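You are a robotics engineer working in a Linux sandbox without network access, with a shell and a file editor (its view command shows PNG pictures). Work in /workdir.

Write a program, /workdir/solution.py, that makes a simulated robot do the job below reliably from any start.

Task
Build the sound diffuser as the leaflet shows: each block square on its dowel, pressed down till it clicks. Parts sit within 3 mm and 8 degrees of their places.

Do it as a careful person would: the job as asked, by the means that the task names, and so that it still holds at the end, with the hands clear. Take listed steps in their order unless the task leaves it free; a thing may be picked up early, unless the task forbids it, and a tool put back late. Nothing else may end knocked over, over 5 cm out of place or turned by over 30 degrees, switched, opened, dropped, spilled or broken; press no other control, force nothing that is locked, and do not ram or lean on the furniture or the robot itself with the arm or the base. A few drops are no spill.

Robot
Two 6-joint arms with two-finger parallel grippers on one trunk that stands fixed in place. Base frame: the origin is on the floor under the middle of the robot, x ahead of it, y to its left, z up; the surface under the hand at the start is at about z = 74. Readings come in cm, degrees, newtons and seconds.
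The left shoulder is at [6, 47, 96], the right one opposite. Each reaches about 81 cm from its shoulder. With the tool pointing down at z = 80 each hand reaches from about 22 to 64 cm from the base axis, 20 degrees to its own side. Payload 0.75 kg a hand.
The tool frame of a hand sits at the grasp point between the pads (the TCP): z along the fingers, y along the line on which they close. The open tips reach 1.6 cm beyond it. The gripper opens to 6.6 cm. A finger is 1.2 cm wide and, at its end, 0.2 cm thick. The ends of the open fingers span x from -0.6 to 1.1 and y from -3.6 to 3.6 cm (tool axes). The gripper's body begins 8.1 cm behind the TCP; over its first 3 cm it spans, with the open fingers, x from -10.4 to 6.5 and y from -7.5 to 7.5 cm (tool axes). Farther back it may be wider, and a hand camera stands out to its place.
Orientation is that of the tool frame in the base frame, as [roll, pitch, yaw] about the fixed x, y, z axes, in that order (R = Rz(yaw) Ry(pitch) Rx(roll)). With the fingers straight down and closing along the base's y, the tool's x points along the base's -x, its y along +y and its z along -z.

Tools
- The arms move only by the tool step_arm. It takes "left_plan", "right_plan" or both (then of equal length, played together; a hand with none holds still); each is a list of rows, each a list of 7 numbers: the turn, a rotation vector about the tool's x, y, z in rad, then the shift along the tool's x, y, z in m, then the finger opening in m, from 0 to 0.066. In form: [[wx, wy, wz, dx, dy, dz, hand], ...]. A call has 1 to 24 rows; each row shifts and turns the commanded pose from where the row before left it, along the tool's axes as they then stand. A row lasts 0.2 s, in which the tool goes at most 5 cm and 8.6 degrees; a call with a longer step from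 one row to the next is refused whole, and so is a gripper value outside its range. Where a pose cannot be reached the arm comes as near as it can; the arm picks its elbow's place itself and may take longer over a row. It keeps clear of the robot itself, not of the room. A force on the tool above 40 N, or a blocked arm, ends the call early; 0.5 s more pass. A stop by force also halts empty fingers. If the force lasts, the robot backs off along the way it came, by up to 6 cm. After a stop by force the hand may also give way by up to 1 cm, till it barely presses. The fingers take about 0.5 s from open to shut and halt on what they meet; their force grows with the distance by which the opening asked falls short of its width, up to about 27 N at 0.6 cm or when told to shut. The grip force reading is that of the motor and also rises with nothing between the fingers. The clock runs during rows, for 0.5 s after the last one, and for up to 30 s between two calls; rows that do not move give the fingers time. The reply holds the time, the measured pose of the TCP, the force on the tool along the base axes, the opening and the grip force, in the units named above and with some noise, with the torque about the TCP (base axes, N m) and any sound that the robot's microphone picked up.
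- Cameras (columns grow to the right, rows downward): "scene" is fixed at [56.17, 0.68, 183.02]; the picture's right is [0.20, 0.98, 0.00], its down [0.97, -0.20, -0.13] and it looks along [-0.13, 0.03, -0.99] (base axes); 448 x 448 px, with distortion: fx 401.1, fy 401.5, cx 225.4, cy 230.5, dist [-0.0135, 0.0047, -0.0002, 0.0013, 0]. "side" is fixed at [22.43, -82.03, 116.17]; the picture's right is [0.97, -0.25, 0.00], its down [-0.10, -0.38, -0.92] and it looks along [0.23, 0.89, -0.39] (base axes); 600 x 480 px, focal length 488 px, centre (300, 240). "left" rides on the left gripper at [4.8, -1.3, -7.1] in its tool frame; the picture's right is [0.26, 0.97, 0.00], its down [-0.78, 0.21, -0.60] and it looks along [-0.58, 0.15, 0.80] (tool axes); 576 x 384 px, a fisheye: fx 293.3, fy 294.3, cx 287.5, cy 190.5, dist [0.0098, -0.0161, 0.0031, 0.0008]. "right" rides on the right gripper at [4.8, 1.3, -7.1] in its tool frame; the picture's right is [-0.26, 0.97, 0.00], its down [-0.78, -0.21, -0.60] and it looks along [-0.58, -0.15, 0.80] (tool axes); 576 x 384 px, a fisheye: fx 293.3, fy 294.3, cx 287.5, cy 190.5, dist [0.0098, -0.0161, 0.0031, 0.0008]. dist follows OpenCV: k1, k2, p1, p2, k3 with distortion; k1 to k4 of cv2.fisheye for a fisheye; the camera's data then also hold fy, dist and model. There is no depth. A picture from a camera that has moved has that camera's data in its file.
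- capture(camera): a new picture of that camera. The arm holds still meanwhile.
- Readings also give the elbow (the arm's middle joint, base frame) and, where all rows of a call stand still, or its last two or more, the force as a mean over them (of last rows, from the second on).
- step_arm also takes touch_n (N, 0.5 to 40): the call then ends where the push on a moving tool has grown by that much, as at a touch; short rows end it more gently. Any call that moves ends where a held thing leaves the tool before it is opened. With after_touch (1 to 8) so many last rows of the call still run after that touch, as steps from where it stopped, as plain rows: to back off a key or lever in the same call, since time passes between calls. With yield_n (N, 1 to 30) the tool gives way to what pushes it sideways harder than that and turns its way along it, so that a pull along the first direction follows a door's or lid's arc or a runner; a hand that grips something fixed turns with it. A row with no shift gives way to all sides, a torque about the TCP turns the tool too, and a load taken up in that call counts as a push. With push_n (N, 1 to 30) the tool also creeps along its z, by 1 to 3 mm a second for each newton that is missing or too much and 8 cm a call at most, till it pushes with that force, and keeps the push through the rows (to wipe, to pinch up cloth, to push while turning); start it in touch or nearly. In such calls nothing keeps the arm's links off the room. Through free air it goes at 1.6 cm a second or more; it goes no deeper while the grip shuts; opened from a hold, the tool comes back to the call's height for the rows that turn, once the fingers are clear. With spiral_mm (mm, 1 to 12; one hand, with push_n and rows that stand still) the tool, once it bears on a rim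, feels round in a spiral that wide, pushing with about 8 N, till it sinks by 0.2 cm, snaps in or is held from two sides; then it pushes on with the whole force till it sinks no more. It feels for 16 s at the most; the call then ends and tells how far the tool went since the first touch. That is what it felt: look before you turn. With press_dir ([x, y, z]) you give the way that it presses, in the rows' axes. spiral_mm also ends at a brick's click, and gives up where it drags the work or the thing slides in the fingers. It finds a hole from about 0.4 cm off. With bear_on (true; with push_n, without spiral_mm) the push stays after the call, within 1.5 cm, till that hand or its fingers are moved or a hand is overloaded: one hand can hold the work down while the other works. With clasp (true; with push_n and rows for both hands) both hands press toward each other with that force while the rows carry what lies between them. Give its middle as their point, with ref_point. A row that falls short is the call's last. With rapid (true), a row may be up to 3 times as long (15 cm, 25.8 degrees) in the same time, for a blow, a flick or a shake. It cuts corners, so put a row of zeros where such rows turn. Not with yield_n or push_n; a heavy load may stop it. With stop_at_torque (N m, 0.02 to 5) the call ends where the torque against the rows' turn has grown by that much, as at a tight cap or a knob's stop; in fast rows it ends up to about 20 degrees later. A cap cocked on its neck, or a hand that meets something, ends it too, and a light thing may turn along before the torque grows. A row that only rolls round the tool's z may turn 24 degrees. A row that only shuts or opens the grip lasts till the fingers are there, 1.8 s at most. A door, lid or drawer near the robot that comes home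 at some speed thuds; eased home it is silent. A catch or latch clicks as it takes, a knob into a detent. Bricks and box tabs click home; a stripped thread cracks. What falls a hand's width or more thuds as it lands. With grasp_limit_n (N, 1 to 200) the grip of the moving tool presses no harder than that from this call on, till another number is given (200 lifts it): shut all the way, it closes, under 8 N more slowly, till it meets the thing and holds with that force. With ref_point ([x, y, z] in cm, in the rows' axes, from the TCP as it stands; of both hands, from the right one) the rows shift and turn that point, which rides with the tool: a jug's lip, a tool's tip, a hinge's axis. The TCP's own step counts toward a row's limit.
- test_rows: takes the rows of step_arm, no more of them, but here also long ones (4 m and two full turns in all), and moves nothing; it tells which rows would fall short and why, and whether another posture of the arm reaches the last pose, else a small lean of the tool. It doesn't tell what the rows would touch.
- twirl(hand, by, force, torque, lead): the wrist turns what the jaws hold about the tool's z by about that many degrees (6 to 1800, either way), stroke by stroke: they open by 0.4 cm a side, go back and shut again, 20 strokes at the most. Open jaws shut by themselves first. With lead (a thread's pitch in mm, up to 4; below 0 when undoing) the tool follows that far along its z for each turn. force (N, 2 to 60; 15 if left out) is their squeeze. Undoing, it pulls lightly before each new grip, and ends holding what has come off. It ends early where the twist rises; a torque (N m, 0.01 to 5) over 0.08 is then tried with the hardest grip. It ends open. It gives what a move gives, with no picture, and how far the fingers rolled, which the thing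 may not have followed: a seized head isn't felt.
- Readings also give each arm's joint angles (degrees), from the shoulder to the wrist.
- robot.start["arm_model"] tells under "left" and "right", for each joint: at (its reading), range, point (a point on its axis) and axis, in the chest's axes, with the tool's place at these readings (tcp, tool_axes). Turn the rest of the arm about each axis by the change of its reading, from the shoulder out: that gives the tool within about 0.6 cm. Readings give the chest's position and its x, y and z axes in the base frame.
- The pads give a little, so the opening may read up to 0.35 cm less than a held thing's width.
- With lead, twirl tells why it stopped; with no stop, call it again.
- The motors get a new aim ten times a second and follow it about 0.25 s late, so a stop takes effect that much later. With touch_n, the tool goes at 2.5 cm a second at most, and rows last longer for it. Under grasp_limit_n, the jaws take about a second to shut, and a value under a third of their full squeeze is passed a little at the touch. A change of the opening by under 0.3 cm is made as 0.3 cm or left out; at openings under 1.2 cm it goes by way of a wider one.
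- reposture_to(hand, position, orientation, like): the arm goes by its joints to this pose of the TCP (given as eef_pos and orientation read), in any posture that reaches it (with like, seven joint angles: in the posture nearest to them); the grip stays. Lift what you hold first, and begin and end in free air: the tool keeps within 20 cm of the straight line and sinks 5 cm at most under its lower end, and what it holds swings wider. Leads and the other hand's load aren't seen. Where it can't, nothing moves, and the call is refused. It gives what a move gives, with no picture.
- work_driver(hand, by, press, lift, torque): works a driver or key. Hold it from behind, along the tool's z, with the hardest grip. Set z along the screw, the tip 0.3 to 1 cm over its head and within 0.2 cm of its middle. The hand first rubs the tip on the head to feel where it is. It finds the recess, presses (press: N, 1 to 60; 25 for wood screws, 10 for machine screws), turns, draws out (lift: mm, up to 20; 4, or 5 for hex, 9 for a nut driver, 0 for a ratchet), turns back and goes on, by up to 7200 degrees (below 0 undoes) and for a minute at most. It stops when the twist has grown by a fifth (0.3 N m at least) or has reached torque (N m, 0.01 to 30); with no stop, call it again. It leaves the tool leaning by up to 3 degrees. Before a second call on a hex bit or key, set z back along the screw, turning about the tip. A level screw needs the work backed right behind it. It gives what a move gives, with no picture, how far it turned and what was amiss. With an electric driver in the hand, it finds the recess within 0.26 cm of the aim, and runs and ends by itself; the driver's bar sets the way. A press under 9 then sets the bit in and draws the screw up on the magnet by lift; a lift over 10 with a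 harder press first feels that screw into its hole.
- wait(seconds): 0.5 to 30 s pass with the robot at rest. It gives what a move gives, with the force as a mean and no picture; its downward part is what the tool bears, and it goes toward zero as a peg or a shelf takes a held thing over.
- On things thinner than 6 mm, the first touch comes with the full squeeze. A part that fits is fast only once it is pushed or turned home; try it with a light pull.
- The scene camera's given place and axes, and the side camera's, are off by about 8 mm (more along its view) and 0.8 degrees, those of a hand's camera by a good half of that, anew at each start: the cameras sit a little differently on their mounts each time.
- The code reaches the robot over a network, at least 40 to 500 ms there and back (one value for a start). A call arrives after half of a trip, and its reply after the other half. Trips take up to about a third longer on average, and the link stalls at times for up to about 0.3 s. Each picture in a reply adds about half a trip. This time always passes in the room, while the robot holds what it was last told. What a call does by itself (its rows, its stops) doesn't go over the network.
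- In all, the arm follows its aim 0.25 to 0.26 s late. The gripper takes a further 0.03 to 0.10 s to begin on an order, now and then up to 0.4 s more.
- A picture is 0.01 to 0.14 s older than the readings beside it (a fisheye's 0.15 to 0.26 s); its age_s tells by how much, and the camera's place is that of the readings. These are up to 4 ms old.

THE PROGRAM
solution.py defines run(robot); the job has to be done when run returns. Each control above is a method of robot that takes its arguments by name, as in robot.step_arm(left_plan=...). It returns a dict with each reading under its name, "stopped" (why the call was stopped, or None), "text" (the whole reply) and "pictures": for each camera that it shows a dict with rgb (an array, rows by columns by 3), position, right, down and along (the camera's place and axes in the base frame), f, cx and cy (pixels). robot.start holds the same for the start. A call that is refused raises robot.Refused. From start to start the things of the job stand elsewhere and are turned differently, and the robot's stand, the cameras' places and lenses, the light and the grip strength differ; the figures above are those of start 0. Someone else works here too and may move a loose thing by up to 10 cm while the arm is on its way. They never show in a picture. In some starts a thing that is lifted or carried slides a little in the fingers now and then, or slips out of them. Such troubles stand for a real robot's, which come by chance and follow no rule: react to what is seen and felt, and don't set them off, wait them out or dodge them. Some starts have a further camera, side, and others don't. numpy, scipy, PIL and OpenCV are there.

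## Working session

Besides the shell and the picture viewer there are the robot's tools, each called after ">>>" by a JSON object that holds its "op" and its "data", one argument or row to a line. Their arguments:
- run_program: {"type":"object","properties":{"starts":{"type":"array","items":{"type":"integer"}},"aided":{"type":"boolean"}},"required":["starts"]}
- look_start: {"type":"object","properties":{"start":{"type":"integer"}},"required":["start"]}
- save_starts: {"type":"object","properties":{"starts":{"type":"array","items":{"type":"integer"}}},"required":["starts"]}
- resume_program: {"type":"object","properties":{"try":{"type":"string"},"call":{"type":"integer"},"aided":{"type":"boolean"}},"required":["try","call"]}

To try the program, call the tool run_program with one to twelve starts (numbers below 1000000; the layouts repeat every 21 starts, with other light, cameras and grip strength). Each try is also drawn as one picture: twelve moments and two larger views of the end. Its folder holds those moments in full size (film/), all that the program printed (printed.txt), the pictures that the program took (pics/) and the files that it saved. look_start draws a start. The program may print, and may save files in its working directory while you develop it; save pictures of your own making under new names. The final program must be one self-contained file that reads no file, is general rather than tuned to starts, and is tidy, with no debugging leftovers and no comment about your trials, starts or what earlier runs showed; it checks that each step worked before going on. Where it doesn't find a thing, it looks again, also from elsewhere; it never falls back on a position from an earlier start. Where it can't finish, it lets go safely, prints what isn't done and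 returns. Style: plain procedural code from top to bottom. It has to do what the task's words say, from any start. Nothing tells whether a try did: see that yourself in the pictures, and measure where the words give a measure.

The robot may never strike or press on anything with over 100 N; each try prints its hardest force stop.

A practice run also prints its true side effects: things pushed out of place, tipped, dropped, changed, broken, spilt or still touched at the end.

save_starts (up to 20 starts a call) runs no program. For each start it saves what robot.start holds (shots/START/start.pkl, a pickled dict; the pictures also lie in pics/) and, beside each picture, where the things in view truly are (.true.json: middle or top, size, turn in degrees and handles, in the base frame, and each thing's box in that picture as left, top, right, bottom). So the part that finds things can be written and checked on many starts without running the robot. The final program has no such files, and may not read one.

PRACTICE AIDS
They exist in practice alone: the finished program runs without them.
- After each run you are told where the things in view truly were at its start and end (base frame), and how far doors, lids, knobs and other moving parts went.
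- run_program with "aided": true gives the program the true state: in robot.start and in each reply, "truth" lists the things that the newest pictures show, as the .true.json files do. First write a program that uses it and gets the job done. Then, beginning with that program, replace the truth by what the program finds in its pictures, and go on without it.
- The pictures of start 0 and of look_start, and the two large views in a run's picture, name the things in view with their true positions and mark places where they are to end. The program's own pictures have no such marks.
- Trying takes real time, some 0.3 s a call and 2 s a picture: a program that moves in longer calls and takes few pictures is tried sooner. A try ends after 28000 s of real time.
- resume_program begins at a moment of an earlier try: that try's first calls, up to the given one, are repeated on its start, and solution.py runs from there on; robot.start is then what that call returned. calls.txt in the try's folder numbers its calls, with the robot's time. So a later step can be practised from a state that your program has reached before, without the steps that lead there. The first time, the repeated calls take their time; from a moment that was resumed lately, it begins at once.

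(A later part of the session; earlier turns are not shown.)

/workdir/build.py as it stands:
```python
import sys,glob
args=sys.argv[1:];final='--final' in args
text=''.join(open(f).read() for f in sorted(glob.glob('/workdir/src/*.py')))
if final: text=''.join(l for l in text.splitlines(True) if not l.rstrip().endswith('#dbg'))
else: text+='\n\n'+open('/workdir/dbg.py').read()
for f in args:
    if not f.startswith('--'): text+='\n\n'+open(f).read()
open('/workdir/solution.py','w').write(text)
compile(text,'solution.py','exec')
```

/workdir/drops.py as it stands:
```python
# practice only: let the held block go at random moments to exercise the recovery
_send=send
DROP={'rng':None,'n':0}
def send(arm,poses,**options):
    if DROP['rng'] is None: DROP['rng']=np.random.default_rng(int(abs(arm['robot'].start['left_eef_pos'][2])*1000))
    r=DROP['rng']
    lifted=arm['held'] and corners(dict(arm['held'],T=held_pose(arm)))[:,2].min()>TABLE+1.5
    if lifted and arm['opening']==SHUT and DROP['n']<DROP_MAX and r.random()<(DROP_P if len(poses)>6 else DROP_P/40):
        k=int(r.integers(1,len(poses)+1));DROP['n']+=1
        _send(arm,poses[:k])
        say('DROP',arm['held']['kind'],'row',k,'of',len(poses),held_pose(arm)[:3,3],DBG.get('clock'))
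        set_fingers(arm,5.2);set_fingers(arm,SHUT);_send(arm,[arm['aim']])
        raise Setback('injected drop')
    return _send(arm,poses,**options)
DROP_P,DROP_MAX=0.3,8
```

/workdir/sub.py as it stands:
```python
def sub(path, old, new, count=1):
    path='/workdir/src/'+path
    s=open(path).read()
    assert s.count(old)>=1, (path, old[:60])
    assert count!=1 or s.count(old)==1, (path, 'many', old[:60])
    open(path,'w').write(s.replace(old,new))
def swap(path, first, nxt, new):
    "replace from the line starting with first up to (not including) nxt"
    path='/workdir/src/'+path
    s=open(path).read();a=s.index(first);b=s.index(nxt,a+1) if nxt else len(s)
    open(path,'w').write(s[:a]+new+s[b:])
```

>>> {"op": "run_program", "data": {
  "starts": [121,122,123,124,125,126,127,128],
  "aided": true
}}

```text
start 121: the program ran to its end; ended at 343 s after 220 calls; force stops 0; side effects: diffuser block2 is still touched; picture: runs/017_start121/film.png
truly, at the start (base frame, cm): diffuser board middle [44.5, 2.0, 74.6], turned -90.0 degrees; cream diffuser block middle [31.9, 18.9, 75.2], turned 77.0 degrees; cream diffuser block middle [28.1, 2.5, 75.2], turned -83.0 degrees; cream diffuser block middle [39.8, -28.0, 75.2], turned -148.0 degrees; cream diffuser block middle [37.0, -12.6, 75.2], turned 176.0 degrees; orange diffuser block middle [54.8, 18.7, 76.0], turned -135.0 degrees; orange diffuser block middle [28.7, 31.5, 76.0], turned 83.0 degrees; orange diffuser block middle [40.3, 34.2, 76.0], turned -70.0 degrees; orange diffuser block middle [39.9, -20.0, 76.0], turned 169.0 degrees; teal diffuser block middle [52.2, -12.0, 76.0], turned 156.0 degrees; teal diffuser block middle [28.8, -30.4, 76.0], turned 75.0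 degrees; teal diffuser block middle [63.2, 30.2, 76.0], turned 162.0 degrees; teal diffuser block middle [30.3, -18.1, 76.0], turned -95.0 degrees; brown diffuser block middle [42.9, 24.9, 76.0], turned -169.0 degrees; brown diffuser block middle [50.8, 35.2, 76.0], turned 58.0 degrees; brown diffuser block middle [53.8, -23.1, 76.0], turned -170.0 degrees
truly, at the end (base frame, cm): diffuser board middle [44.4, 1.6, 74.6], turned -89.0 degrees; cream diffuser block middle [49.5, 3.8, 76.5], turned -179.0 degrees; cream diffuser block middle [36.9, -0.6, 76.5], turned 1.0 degrees; cream diffuser block middle [45.7, -16.5, 81.2], turned -43.0 degrees; cream diffuser block middle [41.2, -4.7, 76.5], turned -179.0 degrees; orange diffuser block middle [54.8, 18.7, 76.0], turned -135.0 degrees; orange diffuser block middle [28.7, 31.5, 76.0], turned 83.0 degrees; orange diffuser block middle [40.3, 34.2, 76.0], turned -70.0 degrees; orange diffuser block middle [40.0, -20.0, 76.0], turned 169.0 degrees; teal diffuser block middle [52.4, -11.8, 76.0], turned 151.0 degrees; teal diffuser block middle [28.8, -30.4, 76.0], turned 75.0 degrees; teal diffuser block middle [63.2, 30.2, 76.0], turned 162.0 degrees; teal diffuser block middle [30.3, -18.1, 76.0], turned -95.0 degrees; brown diffuser block middle [42.9, 24.9, 76.0], turned -169.0 degrees; brown diffuser block middle [50.8, 35.2, 76.0], turned 58.0 degrees; brown diffuser block middle [53.8, -23.1, 76.0], turned -170.0 degrees
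not done: the teal block in row 1, column 1
not done: the brown block in row 1, column 3
not done: the orange block in row 1, column 4
not done: the orange block in row 2, column 1
not done: the brown block in row 2, column 2
not done: the teal block in row 2, column 4
not done: the brown block in row 3, column 1
not done: the orange block in row 3, column 2
not done: the teal block in row 3, column 3
not done: the cream block in row 4, column 1
not done: the teal block in row 4, column 2
not done: the orange block in row 4, column 4
home 3 setbacks 25 clock 339.6 looks 60

start 122: the program ran to its end; ended at 1383 s after 1055 calls; force stops 0; side effects: none; picture: runs/017_start122/film.png
truly, at the start (base frame, cm): diffuser board middle [49.5, 2.0, 74.6], turned -90.0 degrees; cream diffuser block middle [57.2, 29.4, 75.2], turned 57.0 degrees; cream diffuser block middle [31.8, 6.0, 75.2], turned -175.0 degrees; cream diffuser block middle [32.9, -13.7, 75.2], turned 174.0 degrees; cream diffuser block middle [31.7, -2.2, 75.2], turned -59.0 degrees; orange diffuser block middle [51.1, 20.8, 76.0], turned -79.0 degrees; orange diffuser block middle [34.0, 15.2, 76.0], turned -80.0 degrees; orange diffuser block middle [42.8, 16.8, 76.0], turned -100.0 degrees; orange diffuser block middle [31.8, -22.6, 76.0], turned 135.0 degrees; teal diffuser block middle [47.5, 29.2, 76.0], turned -13.0 degrees; teal diffuser block middle [49.1, -13.8, 76.0], turned 46.0 degrees; teal diffuser block middle [59.8, 37.7, 76.0], turned -4.0 degrees; teal diffuser block middle [54.3, -23.4, 76.0], turned -80.0 degrees; brown diffuser block middle [42.1, 39.8, 76.0], turned -143.0 degrees; brown diffuser block middle [66.6, 29.4, 76.0], turned 73.0 degrees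; brown diffuser block middle [43.7, -27.9, 76.0], turned -176.0 degrees
truly, at the end (base frame, cm): diffuser board middle [49.7, 1.8, 74.6], turned -92.0 degrees; cream diffuser block middle [42.4, 8.4, 76.5], turned -2.0 degrees; cream diffuser block middle [54.8, 3.7, 76.5], turned 178.0 degrees; cream diffuser block middle [46.1, -4.3, 76.5], turned -91.0 degrees; cream diffuser block middle [42.1, 0.0, 76.5], turned -2.0 degrees; orange diffuser block middle [41.9, -4.2, 77.7], turned -92.0 degrees; orange diffuser block middle [50.8, 8.1, 77.7], turned 178.0 degrees; orange diffuser block middle [46.4, 4.1, 77.7], turned 177.0 degrees; orange diffuser block middle [54.5, -4.7, 77.7], turned 178.0 degrees; teal diffuser block middle [55.0, 7.9, 79.0], turned 87.0 degrees; teal diffuser block middle [50.3, -4.5, 79.0], turned -92.0 degrees; teal diffuser block middle [42.2, 4.2, 79.0], turned 178.0 degrees; teal diffuser block middle [46.3, -0.1, 79.0], turned -3.0 degrees; brown diffuser block middle [50.6, 3.9, 80.2], turned 88.0 degrees; brown diffuser block middle [46.6, 8.3, 80.2], turned 88.0 degrees; brown diffuser block middle [54.7, -0.5, 80.2], turned 88.0 degrees
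home 15 setbacks 10 clock 1382.6 looks 247

start 123: the program ran to its end; ended at 534 s after 265 calls; force stops 0; side effects: none; picture: runs/017_start123/film.png
truly, at the start (base frame, cm): diffuser board middle [49.5, 12.0, 74.6], turned -90.0 degrees; cream diffuser block middle [57.0, 36.3, 75.2], turned 99.0 degrees; cream diffuser block middle [46.6, -12.3, 75.2], turned 45.0 degrees; cream diffuser block middle [56.2, -17.2, 75.2], turned 171.0 degrees; cream diffuser block middle [51.7, -2.9, 75.2], turned -137.0 degrees; orange diffuser block middle [45.3, 35.6, 76.0], turned 85.0 degrees; orange diffuser block middle [31.3, 3.6, 76.0], turned 80.0 degrees; orange diffuser block middle [32.3, 37.7, 76.0], turned -165.0 degrees; orange diffuser block middle [58.4, -6.9, 76.0], turned -95.0 degrees; teal diffuser block middle [67.1, 37.8, 76.0], turned -58.0 degrees; teal diffuser block middle [32.1, 17.4, 76.0], turned -6.0 degrees; teal diffuser block middle [37.2, 29.5, 76.0], turned -150.0 degrees; teal diffuser block middle [31.7, -7.1, 76.0], turned -48.0 degrees; brown diffuser block middle [55.1, 26.8, 76.0], turned 148.0 degrees; brown diffuser block middle [55.8, 47.9, 76.0], turned 168.0 degrees; brown diffuser block middle [41.6, -1.2, 76.0], turned 162.0 degrees
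truly, at the end (base frame, cm): diffuser board middle [49.5, 12.0, 74.6], turned -90.0 degrees; cream diffuser block middle [55.0, 16.2, 78.0], turned 121.0 degrees; cream diffuser block middle [45.2, -13.3, 75.2], turned 11.0 degrees; cream diffuser block middle [56.2, -17.2, 75.2], turned 171.0 degrees; cream diffuser block middle [32.9, -38.6, 75.2], turned -126.0 degrees; orange diffuser block middle [45.3, 35.6, 76.0], turned 85.0 degrees; orange diffuser block middle [31.3, 3.6, 76.0], turned 80.0 degrees; orange diffuser block middle [32.3, 37.7, 76.0], turned -165.0 degrees; orange diffuser block middle [58.4, -6.9, 76.0], turned -95.0 degrees; teal diffuser block middle [67.1, 37.8, 76.0], turned -58.0 degrees; teal diffuser block middle [32.1, 17.4, 76.0], turned -6.0 degrees; teal diffuser block middle [37.2, 29.5, 76.0], turned -150.0 degrees; teal diffuser block middle [31.7, -7.1, 76.0], turned -48.0 degrees; brown diffuser block middle [55.1, 26.8, 76.0], turned 148.0 degrees; brown diffuser block middle [55.8, 47.9, 76.0], turned 168.0 degrees; brown diffuser block middle [41.6, -1.2, 76.0], turned 162.0 degrees
not done: the teal block in row 1, column 1
not done: the cream block in row 1, column 2
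not done: the brown block in row 1, column 3
not done: the orange block in row 1, column 4
not done: the orange block in row 2, column 1
not done: the brown block in row 2, column 2
not done: the teal block in row 2, column 4
not done: the brown block in row 3, column 1
not done: the orange block in row 3, column 2
not done: the teal block in row 3, column 3
not done: the cream block in row 3, column 4
not done: the cream block in row 4, column 1
not done: the teal block in row 4, column 2
not done: the cream block in row 4, column 3
not done: the orange block in row 4, column 4
home 0 setbacks 6 clock 533.9 looks 89

start 124: the program ran to its end; ended at 2080 s after 740 calls; force stops 0; side effects: none; picture: runs/017_start124/film.png
truly, at the start (base frame, cm): diffuser board middle [49.5, 12.0, 74.6], turned -90.0 degrees; cream diffuser block middle [50.4, 26.5, 75.2], turned 104.0 degrees; cream diffuser block middle [44.9, -13.1, 75.2], turned 161.0 degrees; cream diffuser block middle [31.0, -12.4, 75.2], turned -56.0 degrees; cream diffuser block middle [32.6, 7.9, 75.2], turned -166.0 degrees; orange diffuser block middle [59.1, 36.8, 76.0], turned 162.0 degrees; orange diffuser block middle [71.3, 41.9, 76.0], turned 93.0 degrees; orange diffuser block middle [58.8, 26.4, 76.0], turned -67.0 degrees; orange diffuser block middle [58.8, -7.2, 76.0], turned -121.0 degrees; teal diffuser block middle [29.7, 45.1, 76.0], turned -2.0 degrees; teal diffuser block middle [44.0, -3.1, 76.0], turned 163.0 degrees; teal diffuser block middle [39.8, 45.8, 76.0], turned 77.0 degrees; teal diffuser block middle [36.4, -19.8, 76.0], turned 82.0 degrees; brown diffuser block middle [50.0, 47.2, 76.0], turned -35.0 degrees; brown diffuser block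 middle [36.3, 30.2, 76.0], turned 101.0 degrees; brown diffuser block middle [34.1, -2.8, 76.0], turned 87.0 degrees
truly, at the end (base frame, cm): diffuser board middle [49.6, 12.3, 74.6], turned -91.0 degrees; cream diffuser block middle [53.9, 18.5, 77.3], turned -89.0 degrees; cream diffuser block middle [42.0, 10.3, 76.5], turned 179.0 degrees; cream diffuser block middle [46.2, 6.0, 76.5], turned -91.0 degrees; cream diffuser block middle [54.7, 14.3, 76.5], turned 89.0 degrees; orange diffuser block middle [59.1, 36.8, 76.0], turned 162.0 degrees; orange diffuser block middle [71.3, 41.9, 76.0], turned 93.0 degrees; orange diffuser block middle [58.8, 26.4, 76.0], turned -67.0 degrees; orange diffuser block middle [58.8, -7.2, 76.0], turned -121.0 degrees; teal diffuser block middle [29.7, 45.1, 76.0], turned -2.0 degrees; teal diffuser block middle [44.0, -3.1, 76.0], turned 163.0 degrees; teal diffuser block middle [39.8, 45.8, 76.0], turned 77.0 degrees; teal diffuser block middle [36.4, -19.8, 76.0], turned 82.0 degrees; brown diffuser block middle [50.0, 47.2, 76.0], turned -35.0 degrees; brown diffuser block middle [36.3, 30.2, 76.0], turned 101.0 degrees; brown diffuser block middle [34.1, -2.8, 76.0], turned 87.0 degrees
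not done: the teal block in row 1, column 1
not done: the brown block in row 1, column 3
not done: the orange block in row 1, column 4
not done: the orange block in row 2, column 1
not done: the brown block in row 2, column 2
not done: the teal block in row 2, column 4
not done: the brown block in row 3, column 1
not done: the orange block in row 3, column 2
not done: the teal block in row 3, column 3
not done: the cream block in row 4, column 1
not done: the teal block in row 4, column 2
not done: the orange block in row 4, column 4
home 3 setbacks 22 clock 2079.2 looks 252

start 125: the program ran to its end; ended at 1555 s after 1040 calls; force stops 0; side effects: none; picture: runs/017_start125/film.png
truly, at the start (base frame, cm): diffuser board middle [49.5, -3.0, 74.6], turned -90.0 degrees; cream diffuser block middle [33.1, 15.9, 75.2], turned 98.0 degrees; cream diffuser block middle [31.8, 8.6, 75.2], turned -67.0 degrees; cream diffuser block middle [31.4, -8.8, 75.2], turned 133.0 degrees; cream diffuser block middle [51.0, -29.3, 75.2], turned -28.0 degrees; orange diffuser block middle [30.2, 28.8, 76.0], turned 102.0 degrees; orange diffuser block middle [40.5, 12.4, 76.0], turned -121.0 degrees; orange diffuser block middle [65.0, 22.6, 76.0], turned 66.0 degrees; orange diffuser block middle [58.7, -18.4, 76.0], turned 49.0 degrees; teal diffuser block middle [41.6, 34.6, 76.0], turned -110.0 degrees; teal diffuser block middle [69.5, -31.4, 76.0], turned 93.0 degrees; teal diffuser block middle [57.4, 34.5, 76.0], turned 159.0 degrees; teal diffuser block middle [42.4, -20.7, 76.0], turned 164.0 degrees; brown diffuser block middle [54.3, 18.7, 76.0], turned -129.0 degrees; brown diffuser block middle [42.7, 22.2, 76.0], turned -134.0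 degrees; brown diffuser block middle [33.2, -29.9, 76.0], turned -170.0 degrees
truly, at the end (base frame, cm): diffuser board middle [49.5, -3.6, 74.6], turned -89.0 degrees; cream diffuser block middle [41.8, 2.5, 76.5], turned -89.0 degrees; cream diffuser block middle [54.5, -1.4, 76.5], turned 180.0 degrees; cream diffuser block middle [46.3, -10.0, 76.5], turned 91.0 degrees; cream diffuser block middle [42.0, -5.9, 76.5], turned 91.0 degrees; orange diffuser block middle [46.1, -1.6, 77.7], turned -179.0 degrees; orange diffuser block middle [54.7, -9.8, 77.7], turned -88.0 degrees; orange diffuser block middle [42.1, -10.1, 77.7], turned -89.0 degrees; orange diffuser block middle [50.2, 2.7, 77.7], turned 1.0 degrees; teal diffuser block middle [54.4, 2.8, 79.0], turned 91.0 degrees; teal diffuser block middle [46.2, -5.8, 79.0], turned -89.0 degrees; teal diffuser block middle [50.5, -9.9, 79.0], turned -89.0 degrees; teal diffuser block middle [41.9, -1.7, 79.0], turned -179.0 degrees; brown diffuser block middle [46.0, 2.6, 80.2], turned 91.0 degrees; brown diffuser block middle [50.3, -1.5, 80.2], turned 90.0 degrees; brown diffuser block middle [54.6, -5.6, 80.2], turned -178.0 degrees
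home 15 setbacks 7 clock 1554.3 looks 246

start 126: the program ran to its end; ended at 1798 s after 1078 calls; force stops 0; side effects: none; picture: runs/017_start126/film.png
truly, at the start (base frame, cm): diffuser board middle [42.7, 4.4, 74.6], turned 87.0 degrees; cream diffuser block middle [35.7, 18.4, 75.2], turned -78.0 degrees; cream diffuser block middle [33.8, -11.7, 75.2], turned -101.0 degrees; cream diffuser block middle [34.9, -29.9, 75.2], turned 162.0 degrees; cream diffuser block middle [47.6, -28.6, 75.2], turned 134.0 degrees; orange diffuser block middle [34.1, 26.0, 76.0], turned -125.0 degrees; orange diffuser block middle [56.0, 21.7, 76.0], turned 171.0 degrees; orange diffuser block middle [44.7, 22.9, 76.0], turned -23.0 degrees; orange diffuser block middle [44.7, -11.0, 76.0], turned 59.0 degrees; teal diffuser block middle [56.9, 33.9, 76.0], turned -8.0 degrees; teal diffuser block middle [33.4, -20.4, 76.0], turned -67.0 degrees; teal diffuser block middle [61.1, 10.5, 76.0], turned 64.0 degrees; teal diffuser block middle [71.2, -25.0, 76.0], turned -13.0 degrees; brown diffuser block middle [58.9, -7.9, 76.0], turned 55.0 degrees; brown diffuser block middle [34.3, 36.1, 76.0], turned 130.0 degrees; brown diffuser block middle [48.9, -19.6, 76.0], turned 24.0 degrees
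truly, at the end (base frame, cm): diffuser board middle [42.5, 4.7, 74.6], turned 87.0 degrees; cream diffuser block middle [50.1, 6.3, 76.5], turned 177.0 degrees; cream diffuser block middle [49.6, -2.1, 76.5], turned 86.0 degrees; cream diffuser block middle [46.2, 10.8, 76.5], turned 87.0 degrees; cream diffuser block middle [37.3, 2.9, 76.5], turned 86.0 degrees; orange diffuser block middle [37.8, 11.3, 77.7], turned -93.0 degrees; orange diffuser block middle [50.4, 10.5, 77.7], turned 86.0 degrees; orange diffuser block middle [45.7, 2.4, 77.7], turned 86.0 degrees; orange diffuser block middle [41.2, -1.6, 77.7], turned -4.0 degrees; teal diffuser block middle [49.9, 2.1, 79.0], turned 176.0 degrees; teal diffuser block middle [45.9, 6.6, 79.0], turned -93.0 degrees; teal diffuser block middle [42.0, 11.0, 79.0], turned 176.0 degrees; teal diffuser block middle [37.0, -1.3, 79.0], turned 177.0 degrees; brown diffuser block middle [37.5, 7.1, 80.2], turned 177.0 degrees; brown diffuser block middle [41.5, 2.6, 80.2], turned 87.0 degrees; brown diffuser block middle [45.4, -1.8, 80.2], turned -93.0 degrees
home 15 setbacks 10 clock 1796.8 looks 261

start 127: the program ran to its end; ended at 261 s after 127 calls; force stops 0; side effects: none; picture: runs/017_start127/film.png
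truly, at the start (base frame, cm): diffuser board middle [39.4, -4.1, 74.6], turned -92.0 degrees; cream diffuser block middle [41.0, 14.7, 75.2], turned 27.0 degrees; cream diffuser block middle [48.6, -20.5, 75.2], turned -81.0 degrees; cream diffuser block middle [42.0, -27.2, 75.2], turned 39.0 degrees; cream diffuser block middle [31.9, -20.8, 75.2], turned -13.0 degrees; orange diffuser block middle [57.1, 9.2, 76.0], turned -73.0 degrees; orange diffuser block middle [32.7, 23.0, 76.0], turned -100.0 degrees; orange diffuser block middle [48.6, 14.9, 76.0], turned 129.0 degrees; orange diffuser block middle [61.4, -20.7, 76.0], turned 66.0 degrees; teal diffuser block middle [31.9, 15.8, 76.0], turned 14.0 degrees; teal diffuser block middle [53.0, -28.1, 76.0], turned -6.0 degrees; teal diffuser block middle [59.8, 19.8, 76.0], turned 19.0 degrees; teal diffuser block middle [57.6, -1.6, 76.0], turned 50.0 degrees; brown diffuser block middle [58.4, 32.4, 76.0], turned 103.0 degrees; brown diffuser block middle [42.6, 25.5, 76.0], turned -4.0 degrees; brown diffuser block middle [72.9, -30.3, 76.0], turned 12.0 degrees
truly, at the end (base frame, cm): diffuser board middle [39.6, -4.3, 74.6], turned -93.0 degrees; cream diffuser block middle [41.0, 14.7, 75.2], turned 27.0 degrees; cream diffuser block middle [41.3, -26.0, 75.2], turned 33.0 degrees; cream diffuser block middle [44.8, -2.5, 76.6], turned -92.0 degrees; cream diffuser block middle [31.9, -20.8, 75.2], turned -13.0 degrees; orange diffuser block middle [57.1, 9.2, 76.0], turned -73.0 degrees; orange diffuser block middle [32.7, 23.0, 76.0], turned -100.0 degrees; orange diffuser block middle [48.6, 14.9, 76.0], turned 129.0 degrees; orange diffuser block middle [61.4, -20.7, 76.0], turned 66.0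 degrees; teal diffuser block middle [31.9, 15.8, 76.0], turned 14.0 degrees; teal diffuser block middle [53.0, -28.1, 76.0], turned -6.0 degrees; teal diffuser block middle [59.8, 19.8, 76.0], turned 19.0 degrees; teal diffuser block middle [57.6, -1.6, 76.0], turned 50.0 degrees; brown diffuser block middle [58.4, 32.4, 76.0], turned 103.0 degrees; brown diffuser block middle [42.6, 25.5, 76.0], turned -4.0 degrees; brown diffuser block middle [72.9, -30.3, 76.0], turned 12.0 degrees
not done: the teal block in row 1, column 1
not done: the cream block in row 1, column 2
not done: the brown block in row 1, column 3
not done: the orange block in row 1, column 4
not done: the orange block in row 2, column 1
not done: the brown block in row 2, column 2
not done: the teal block in row 2, column 4
not done: the brown block in row 3, column 1
not done: the orange block in row 3, column 2
not done: the teal block in row 3, column 3
not done: the cream block in row 3, column 4
not done: the cream block in row 4, column 1
not done: the teal block in row 4, column 2
not done: the cream block in row 4, column 3
not done: the orange block in row 4, column 4
home 0 setbacks 19 clock 259.9 looks 39

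start 128: the program ran to its end; ended at 723 s after 312 calls; force stops 0; side effects: none; picture: runs/017_start128/film.png
truly, at the start (base frame, cm): diffuser board middle [49.5, 7.0, 74.6], turned -90.0 degrees; cream diffuser block middle [31.3, 5.2, 75.2], turned -10.0 degrees; cream diffuser block middle [30.7, -14.0, 75.2], turned 176.0 degrees; cream diffuser block middle [50.6, -7.4, 75.2], turned 155.0 degrees; cream diffuser block middle [33.7, -2.5, 75.2], turned -3.0 degrees; orange diffuser block middle [37.1, 35.8, 76.0], turned 161.0 degrees; orange diffuser block middle [33.5, 17.8, 76.0], turned 105.0 degrees; orange diffuser block middle [56.0, 41.8, 76.0], turned -21.0 degrees; orange diffuser block middle [58.7, -13.8, 76.0], turned -21.0 degrees; teal diffuser block middle [59.9, 22.7, 76.0], turned 73.0 degrees; teal diffuser block middle [39.4, -19.6, 76.0], turned 18.0 degrees; teal diffuser block middle [44.7, 41.4, 76.0], turned 83.0 degrees; teal diffuser block middle [40.1, -11.3, 76.0], turned -155.0 degrees; brown diffuser block middle [48.1, 25.0, 76.0], turned -39.0 degrees; brown diffuser block middle [62.8, 34.4, 76.0], turned 172.0 degrees; brown diffuser block middle [59.2, -25.7, 76.0], turned 106.0 degrees
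truly, at the end (base frame, cm): diffuser board middle [49.1, 7.0, 74.6], turned -90.0 degrees; cream diffuser block middle [51.5, 8.4, 77.3], turned -173.0 degrees; cream diffuser block middle [30.7, -14.0, 75.2], turned 176.0 degrees; cream diffuser block middle [31.9, 7.2, 75.2], turned 96.0 degrees; cream diffuser block middle [9.7, -17.6, 5.8], turned -84.0 degrees; orange diffuser block middle [37.1, 35.8, 76.0], turned 161.0 degrees; orange diffuser block middle [33.5, 17.8, 76.0], turned 105.0 degrees; orange diffuser block middle [56.0, 41.8, 76.0], turned -21.0 degrees; orange diffuser block middle [58.7, -13.8, 76.0], turned -21.0 degrees; teal diffuser block middle [59.9, 22.7, 76.0], turned 73.0 degrees; teal diffuser block middle [39.4, -19.6, 76.0], turned 18.0 degrees; teal diffuser block middle [44.7, 41.4, 76.0], turned 83.0 degrees; teal diffuser block middle [40.1, -11.3, 76.0], turned -155.0 degrees; brown diffuser block middle [48.1, 25.0, 76.0], turned -39.0 degrees; brown diffuser block middle [62.8, 34.4, 76.0], turned 172.0 degrees; brown diffuser block middle [59.2, -25.7, 76.0], turned 106.0 degrees
not done: the teal block in row 1, column 1
not done: the cream block in row 1, column 2
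not done: the brown block in row 1, column 3
not done: the orange block in row 1, column 4
not done: the orange block in row 2, column 1
not done: the brown block in row 2, column 2
not done: the teal block in row 2, column 4
not done: the brown block in row 3, column 1
not done: the orange block in row 3, column 2
not done: the teal block in row 3, column 3
not done: the cream block in row 3, column 4
not done: the cream block in row 4, column 1
not done: the teal block in row 4, column 2
not done: the cream block in row 4, column 3
not done: the orange block in row 4, column 4
home 0 setbacks 7 clock 721.9 looks 97
```

```bash
cd /workdir; for s in 121 123 127 128; do echo "== $s"; grep -v "  held \|travel\|hold change\|line up\|level \|press \|hover\|grip miss\|station\|\] scene\|\] left\|\] right\|try .* \[\]" runs/017_start$s/out.txt | cut -c1-190 | awk '{k=$1 $2 $3 $4 $5; if (k!=p) print; p=k}' | head -48; done
```

```text
== 121
        try cream [(0.79, 104, ([ 40.35, -29.29,  75.25]), False)]
        try cream [(0.86, 79, ([ 37.18, -13.58,  75.25]), False)]
        try cream [(0.85, 75, ([31.98, 18.4 , 75.25]), False)]
        try cream [(0.93, 76, ([28.26,  1.71, 75.25]), False)]
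        try orange [(0.61, 116, ([28.73, 30.53, 76.5 ]), False), (0.9, 126, ([28.63, 31.03, 76.  ]), False)]
        try orange [(0.53, 110, ([ 40.34, -20.77,  76.5 ]), False), (1.0, 119, ([ 40.31, -21.02,  76.  ]), False)]
        try orange [(0.69, 113, ([40.26, 33.94, 76.5 ]), False), (1.0, 119, ([40.32, 33.79, 76.  ]), False)]
        try orange [(0.81, 111, ([55.07, 18.23, 76.5 ]), False), (1.0, 121, ([55.14, 18.33, 76.  ]), False)]
        try teal [(1.0, 228, ([63.51, 29.94, 76.  ]), False)]
        try teal [(0.62, 151, ([ 29.09, -31.56,  77.75]), False), (1.0, 177, ([ 29.09, -31.48,  76.  ]), False)]
        try teal [(0.84, 185, ([ 52.63, -12.93,  76.  ]), False)]
        try teal [(0.91, 173, ([ 30.53, -19.07,  76.  ]), False)]
        try brown [(1.0, 276, ([ 54.3 , -24.06,  76.  ]), False)]
        try brown [(0.93, 247, ([51.01, 34.91, 76.  ]), False)]
        try brown [(1.0, 231, ([43.  , 24.42, 76.  ]), False)]
  holes [(([28.61,  2.4 , 75.25]), 0.0)]
  FETCH (0, 1) cream [32.36 18.99 75.25] [-0. -0.  1.] cost 3.3 left grip [-0.   -0.01  0.87] [ 0.    0.41 -0.91] [-0.   -0.91 -0.41] clock 55.2
      ['heard: snap']
  FETCH (3, 2) cream [28.46  2.44 75.25] [-0.  0.  1.] cost 3.0 left grip [0.35 0.   0.8 ] [ 0.  0. -1.] [-1.  0. -0.] clock 89.4
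    coax 6 [ 1.5  -0.32 13.5 ] [-4.   4.8  8.4]
    coax 9 [ 1.47 -0.3  13.49] [-1.4  1.3 15. ]
      ['heard: snap']
  FETCH (2, 3) cream [ 40.4  -28.49  75.25] [-0.  0.  1.] cost 3.0 right grip [0.35 0.   0.8 ] [ 0.  0. -1.] [-1.  0. -0.] clock 135.0
DROP cream row 9 of 22 [ 39.78 -13.16  81.94] 155.1
SETBACK injected drop 158.0
        try cream [(0.0, 7, ([ 34.97, -46.49,  75.25]), False), (0.0, 9, ([ 34.75, -46.27,  76.  ]), False)]
  SEEK ['cream']
        try cream [(0.71, 86, ([ 46.3 , -16.59,  75.25]), False)]
  holes [(([ 46.32, -16.61,  75.25]), 0.0)]
  FETCH (2, 3) cream [ 37.38 -12.59  75.25] [-0.  0.  1.] cost 3.0 right grip [0.   0.35 0.8 ] [ 0.  0. -1.] [-0. -1. -0.] clock 172.2
DROP cream row 3 of 9 [41.09 -9.7  81.75] 192.7
SETBACK injected drop 195.6
        try cream [(0.0, 8, ([ 34.99, -46.48,  75.25]), False), (0.0, 9, ([ 34.6 , -46.22,  76.  ]), False)]
        try cream [(0.0, 6, ([ 33.2 , -36.52,  75.25]), False), (0.0, 5, ([ 33.25, -36.53,  76.  ]), False)]
  SEEK ['cream']
        try cream [(0.73, 77, ([ 40.93, -12.35,  75.25]), False)]
  holes [(([ 40.87, -12.59,  75.25]), 0.0)]
  holes [(([ 40.97, -12.27,  75.25]), 1.0)]
  FETCH (2, 3) cream [ 40.95 -12.26  75.25] [-0. -0. -1.] cost 15.7 right grip [ 0.75 -0.   -0.45] [-0.57  0.    0.82] [-0.82  0.   -0.57] clock 218.9
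    set down miss [-0.1 -2.3 -0.7 -0.1  0.1 -0. ] [-3.7 -0.5  2.6]
  FETCH (2, 3) cream [ 39.18 -26.82  76.  ] [-0.82  0.57  0.  ] cost 10.3 right grip [ 0.8  -0.    0.55] [-1.  0.  0.] [-0.  0. -1.] clock 252.3
DROP cream row 21 of 23 [ 39.16 -33.72  78.16] 268.8
SETBACK injected drop 271.5
    set down miss [-0.9  0.3 -0.5  0.   0.4  0. ] [0.5 1.2 3.8]
  FETCH (2, 3) cream [ 38.19 -11.99  76.  ] [-0.74  0.67  0.  ] cost 8.2 right grip [ 0.32 -0.    0.81] [-0.71  0.   -0.71] [ 0.71 -0.   -0.71] clock 282.5
      ['heard: snap']
  FETCH (3, 0) cream [ 46.08 -16.45  75.25] [ 0. -0. -1.] cost inf left grip [0.35 0.   0.8 ] [ 0.  0. -1.] [-1.  0. -0.] clock 326.0
  HAUL [ 46.08 -16.45  75.25] [ 0. -0. -1.] cost 0.0 right grip [-0.    0.35 -1.2 ] [0. 0. 1.] [1. 0. 0.]
== 123
        try cream [(0.81, 58, ([57.16, 37.29, 75.25]), False)]
        try cream [(0.5, 67, ([ 46.87, -11.61,  75.25]), False)]
        try cream [(0.83, 61, ([52.05, -2.29, 75.25]), False)]
        try cream [(0.5, 67, ([ 46.87, -11.61,  75.25]), False)]
        try cream [(1.0, 59, ([ 56.42, -16.55,  75.25]), False)]
        try cream [(0.5, 67, ([ 46.87, -11.61,  75.25]), False)]
        try orange [(0.56, 85, ([32.12, 38.47, 76.5 ]), False), (0.9, 86, ([32.36, 38.75, 76.  ]), False)]
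        try orange [(0.67, 78, ([45.24, 36.2 , 76.5 ]), False), (0.89, 80, ([45.46, 36.58, 76.  ]), False)]
        try orange [(0.57, 77, ([58.41, -6.22, 76.5 ]), False), (1.0, 86, ([58.68, -6.2 , 76.  ]), False)]
        try orange [(0.83, 71, ([31.24,  4.38, 76.5 ]), False), (0.86, 75, ([31.39,  4.43, 76.  ]), False)]
        try teal [(1.0, 121, ([67.36, 38.8 , 76.  ]), False)]
        try teal [(0.88, 131, ([31.89, -6.58, 76.  ]), False)]
        try teal [(1.0, 122, ([32.16, 18.28, 76.  ]), False)]
        try teal [(0.9, 120, ([37.27, 30.46, 76.  ]), False)]
        try brown [(1.0, 168, ([56.05, 49.03, 76.  ]), False)]
        try brown [(1.0, 171, ([55.32, 27.79, 76.  ]), False)]
        try brown [(0.95, 165, ([41.74, -0.51, 76.  ]), False)]
        try cream [(0.36, 6, ([ 68.83, -49.55,  75.25]), False)]
        try cream [(1.0, 25, ([ 47.08, -12.13,  75.25]), False)]
  holes [(([57.39, 37.07, 75.25]), 0.5803518361803397)]
  FETCH (0, 1) cream [57.27 37.09 75.25] [-0.  0.  1.] cost 3.0 left grip [-0.   -0.18  0.86] [-0.   -0.21 -0.98] [ 0.    0.98 -0.21] clock 51.1
DROP cream row 14 of 18 [55.22 16.75 81.27] 64.7
SETBACK injected drop 67.6
  SEEK ['cream']
      WRONG [('cream', None, ([52.31, -2.53, 75.25]), ([25., 24.]), 111.0, 43.0)]
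        try cream [(0.0, 28, ([52.35, -2.52, 75.25]), False)]
        tilted cream 0.0 [52.98  1.25 83.01] [ 0.71  0.45 -0.55] False 1
        try cream [(1.0, 242, ([52.17, -2.68, 75.25]), False)]
      WRONG [('teal', None, ([31.93, -6.99, 76.  ]), ([15., 11.]), 55.0, 41.0)]
        try teal [(0.0, 10, ([32.53, -6.64, 76.  ]), False)]
        try cream [(0.26, 233, ([ 71.8 , -40.29,  75.25]), False), (0.15, 203, ([ 71.12, -39.87,  76.  ]), False)]
        tilted cream 0.0 [ 71.8  -43.33  87.82] [-0.7  -0.63  0.34] False 4
        try teal [(0.85, 389, ([31.9 , -6.97, 76.  ]), False)]
  FETCH (0, 1) cream [52.09 -2.69 75.25] [-0. -0.  1.] cost inf left grip [0.35 0.   0.8 ] [ 0.  0. -1.] [-1.  0. -0.] clock 152.0
  HAUL [52.09 -2.69 75.25] [-0. -0.  1.] cost 2.0 right grip [0.12 1.11 1.09] [-0.04 -0.23 -0.97] [-0.98  0.19 -0.  ]
      WRONG [('orange', None, ([31.43,  3.86, 76.  ]), ([6., 1.]), 0.0, 33.0)]
SETBACK the fingers met something 171.8
        try orange [(0.83, 71, ([31.25,  3.78, 76.5 ]), False), (0.93, 75, ([31.4 ,  3.85, 76.  ]), False)]
  FETCH (0, 1) cream [52.09 -2.73 75.25] [-0. -0.  1.] cost inf left grip [0.35 0.   0.8 ] [ 0.  0. -1.] [-1.  0. -0.] clock 174.2
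  HAUL [52.09 -2.73 75.25] [-0. -0.  1.] cost 2.2 right grip [0.02 0.87 1.02] [ 0.05 -0.47 -0.88] [-0.97  0.19 -0.16]
      WRONG [('brown', None, ([55.4 , 27.26, 76.  ]), ([11.,  6.]), 55.0, 52.0), ('orange', None, ([31.43,  3.93, 76.  ]), ([5., 1.]), 10.0, 36.0)]
        try brown [(0.0, 5, ([51.79, 31.16, 76.  ]), False)]
DROP cream row 5 of 12 [51.85 -2.78 83.53] 186.9
      ['heard: thud']
SETBACK injected drop 190.2
        try orange [(0.83, 72, ([31.23,  3.74, 76.5 ]), False), (0.93, 76, ([31.38,  3.84, 76.  ]), False)]
        try brown [(1.0, 169, ([55.37, 27.24, 76.  ]), False)]
  SEEK ['cream', 'cream']
== 127
        try cream [(1.0, 103, ([39.19, 17.2 , 75.25]), False)]
        try cream [(0.93, 48, ([ 45.93, -16.18,  75.25]), False)]
        try cream [(0.0, 32, ([ 39.14, -22.71,  75.25]), False)]
        try orange [(0.48, 223, ([31.19, 25.49, 76.5 ]), False), (0.88, 233, ([31.3 , 25.05, 76.  ]), False)]
        try orange [(0.46, 143, ([54.13, 12.73, 76.5 ]), False), (0.84, 150, ([54.69, 11.85, 76.  ]), False)]
        try orange [(0.56, 86, ([ 58.11, -15.92,  76.5 ]), False), (0.76, 92, ([ 58.19, -16.44,  76.  ]), False)]
        try orange [(0.63, 156, ([46.38, 17.58, 76.5 ]), False), (1.0, 160, ([46.6 , 17.23, 76.  ]), False)]
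        try teal [(0.63, 250, ([57.57, 21.73, 76.  ]), False)]
        try teal [(0.8, 187, ([54.88,  1.71, 76.  ]), False)]
        try teal [(0.72, 129, ([ 49.9 , -23.42,  76.  ]), False)]
        try teal [(0.87, 256, ([30.45, 18.35, 76.  ]), False)]
        try brown [(0.75, 408, ([56.49, 33.79, 76.  ]), False)]
        try brown [(0.74, 407, ([41.11, 27.42, 76.  ]), False)]
        try brown [(0.0, 18, ([ 64.14, -22.12,  76.  ]), True)]
        try cream [(0.93, 37, ([ 41.01, -26.73,  75.25]), False)]
        try brown [(0.0, 18, ([ 67.46, -27.32,  76.  ]), False)]
        try cream [(0.95, 116, ([ 31.13, -20.36,  75.25]), False)]
        try brown [(0.85, 277, ([ 72.86, -30.02,  76.  ]), False)]
  FETCH (0, 1) cream [ 41.63 -27.07  75.25] [-0.  0.  1.] cost 3.0 right grip [-0.18  0.    0.86] [-0.21  0.   -0.98] [ 0.98 -0.   -0.21] clock 50.4
DROP cream row 23 of 23 [44.27 -1.92 79.08] 72.0
SETBACK injected drop 75.5
  SEEK ['cream']
  FETCH (0, 1) cream [ 48.36 -20.46  75.25] [-0. -0.  1.] cost 3.0 right grip [0.18 0.   0.86] [ 0.21  0.   -0.98] [-0.98  0.   -0.21] clock 151.0
DROP cream row 1 of 1 [44.37 -1.92 79.04] 192.9
SETBACK injected drop 196.4
        try cream [(0.21, 113, ([53.79, -2.12, 75.25]), True), (0.16, 102, ([51.33, -2.07, 76.  ]), False)]
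        tilted cream 0.0 [46.3  -2.02 78.47] [-0.78 -0.49  0.4 ] False 4
        try cream [(0.18, 131, ([53.48, -2.44, 75.25]), True), (0.0, 118, ([50.55, -2.23, 76.  ]), False)]
        tilted cream 0.0 [44.98 -2.62 79.12] [ 0.07  0.3  -0.95] False 4
        try cream [(0.23, 140, ([53.6 , -2.43, 75.25]), True), (0.0, 119, ([50.53, -2.2 , 76.  ]), False)]
        tilted cream 0.0 [43.66 -2.32 79.76] [-0.74 -0.32  0.59] False 4
        try cream [(0.19, 131, ([54.01, -2.44, 75.25]), True), (0.18, 112, ([51.25, -2.18, 76.  ]), False)]
        tilted cream 0.56 [47.55 -2.55 78.73] [ 0.42 -0.1   0.9 ] False 4
SETBACK the held block cannot be made out 211.4
        try cream [(0.0, 107, ([55.55, -2.09, 75.25]), True), (0.48, 97, ([52.11, -1.7 , 76.  ]), False)]
        tilted cream 0.0 [47.55 -2.55 78.51] [ 0.4  -0.07  0.91] False 4
        try cream [(0.18, 148, ([52.96, -2.39, 75.25]), True), (0.0, 140, ([50.26, -2.3 , 76.  ]), False)]
        tilted cream 0.0 [46.2  -2.26 78.93] [-0.45  0.78  0.44] False 4
        try cream [(0.27, 136, ([53.55, -2.42, 75.25]), True), (0.0, 121, ([50.8 , -1.94, 76.  ]), False)]
        tilted cream 0.0 [44.34 -2.28 79.82] [ 0.03 -0.2   0.98] False 4
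        try cream [(0.19, 143, ([52.92, -2.44, 75.25]), True), (0.0, 127, ([50.57, -2.2 , 76.  ]), False)]
        tilted cream 0.65 [48.63 -2.94 78.12] [ 0.47 -0.08  0.88] False 4
SETBACK the held block cannot be made out 232.7
DROP cream row 2 of 8 [44.32 -2.04 80.06] 236.5
SETBACK injected drop 240.0
SETBACK no free way for the right arm 242.1
    set down miss [ 0.8  0.2 -0.6 -0.1 -0.2 -0. ] [-2.5 -2.   1.2]
      WRONG [('cream', None, ([48.41, -3.  , 78.28]), ([16.,  0.]), 6.0, 48.0)]
== 128
        try cream [(1.0, 78, ([51.39, -8.18, 75.25]), False)]
        try cream [(0.69, 90, ([ 31.34, -14.73,  75.25]), False)]
        try cream [(1.0, 93, ([34.53, -3.23, 75.25]), False)]
        try cream [(1.0, 87, ([32.18,  4.6 , 75.25]), False)]
        try orange [(0.56, 120, ([57.06, 40.98, 76.5 ]), False), (1.0, 130, ([57.17, 41.16, 76.  ]), False)]
        try orange [(0.71, 115, ([ 59.17, -14.57,  76.5 ]), False), (1.0, 117, ([ 59.46, -14.73,  76.  ]), False)]
        try orange [(0.5, 109, ([38.09, 35.11, 76.5 ]), False), (1.0, 120, ([38.17, 35.36, 76.  ]), False)]
        try orange [(0.69, 99, ([34.41, 16.96, 76.5 ]), False), (1.0, 111, ([34.43, 17.38, 76.  ]), False)]
        try teal [(1.0, 194, ([ 40.02, -20.41,  76.  ]), False)]
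        try teal [(0.93, 183, ([60.96, 21.97, 76.  ]), False)]
        try teal [(0.91, 183, ([45.77, 40.88, 76.  ]), False)]
        try teal [(1.0, 182, ([ 40.81, -12.06,  76.  ]), False)]
        try brown [(0.97, 222, ([63.94, 33.69, 76.  ]), False)]
        try brown [(0.88, 198, ([ 59.89, -26.76,  76.  ]), False)]
        try brown [(1.0, 223, ([49.09, 24.4 , 76.  ]), False)]
  holes [(([31.96,  5.02, 75.25]), 0.0)]
  FETCH (0, 1) cream [31.8   5.02 75.25] [0. 0. 1.] cost 3.3 left grip [-0.   -0.01  0.87] [ 0.    0.41 -0.91] [-0.   -0.91 -0.41] clock 59.7
DROP cream row 2 of 11 [35.45  5.37 79.53] 78.8
SETBACK injected drop 82.5
  SEEK ['cream']
        try cream [(1.0, 91, ([35.81,  6.34, 75.25]), False)]
  holes [(([35.82,  6.32, 75.25]), 0.0)]
  FETCH (0, 1) cream [35.75  6.33 75.25] [-0. -0.  1.] cost 3.3 left grip [ 0.01 -0.    0.87] [-0.41  0.   -0.91] [ 0.91 -0.   -0.41] clock 97.5
DROP cream row 14 of 16 [54.71  8.84 79.66] 119.2
SETBACK injected drop 122.7
  SEEK ['cream']
  FETCH (0, 1) cream [50.94 -7.66 75.25] [-0.  0.  1.] cost inf left grip [0.35 0.   0.8 ] [ 0.  0. -1.] [-1.  0. -0.] clock 198.8
  HAUL [50.94 -7.66 75.25] [-0.  0.  1.] cost 0.0 right grip [0.62 0.   1.09] [-0.23  0.   -0.97] [0. 1. 0.]
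      WRONG [('cream', None, ([ 30.82, -14.29,  75.25]), ([4., 2.]), 0.0, 18.0)]
DROP cream row 51 of 51 [33.04  5.97 77.59] 230.7
SETBACK injected drop 234.0
  SEEK ['cream', 'cream', 'cream']
        try cream [(0.69, 91, ([ 30.79, -14.43,  75.25]), False)]
        try cream [(1.0, 88, ([32.15,  5.74, 75.25]), False)]
      WRONG [('brown', None, ([48.52, 24.88, 76.  ]), ([4., 0.]), 0.0, 19.0)]
        try brown [(0.0, 302, ([50.83, 22.98, 79.  ]), False), (0.86, 325, ([48.54, 24.9 , 76.  ]), False)]
      WRONG [('orange', None, ([37.47, 35.85, 76.  ]), ([12.,  9.]), 39.0, 25.0)]
        try orange [(0.0, 17, ([37.77, 36.28, 76.  ]), False)]
        try orange [(0.17, 393, ([37.29, 35.84, 76.5 ]), False), (1.0, 451, ([37.53, 35.92, 76.  ]), False)]
  FETCH (0, 1) cream [32.06  5.82 75.25] [ 0. -0.  1.] cost 3.7 left grip [-0.   -0.01  1.07] [ 0.    0.41 -0.91] [-0.   -0.91 -0.41] clock 319.3
SETBACK a pose is out of the left arm's reach 355.8
    set down miss [-1.5 -2.1  0.3 -0.6  0.3  0.4] [-2.   4.1  8.1]
  FETCH (0, 1) cream [32.09  6.17 75.25] [ 0. -0.  1.] cost inf left grip [0.35 0.   0.8 ] [ 0.  0. -1.] [-1.  0. -0.] clock 373.2
  HAUL [32.09  6.17 75.25] [ 0. -0.  1.] cost 0.0 left grip [0.   0.35 1.2 ] [ 0.  0. -1.] [-1. -0.  0.]
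DROP cream row 19 of 46 [31.77  7.2  77.41] 390.2
SETBACK injected drop 393.7
  SEEK ['cream', 'cream']
        try cream [(1.0, 87, ([32.05,  6.88, 75.25]), False)]
```

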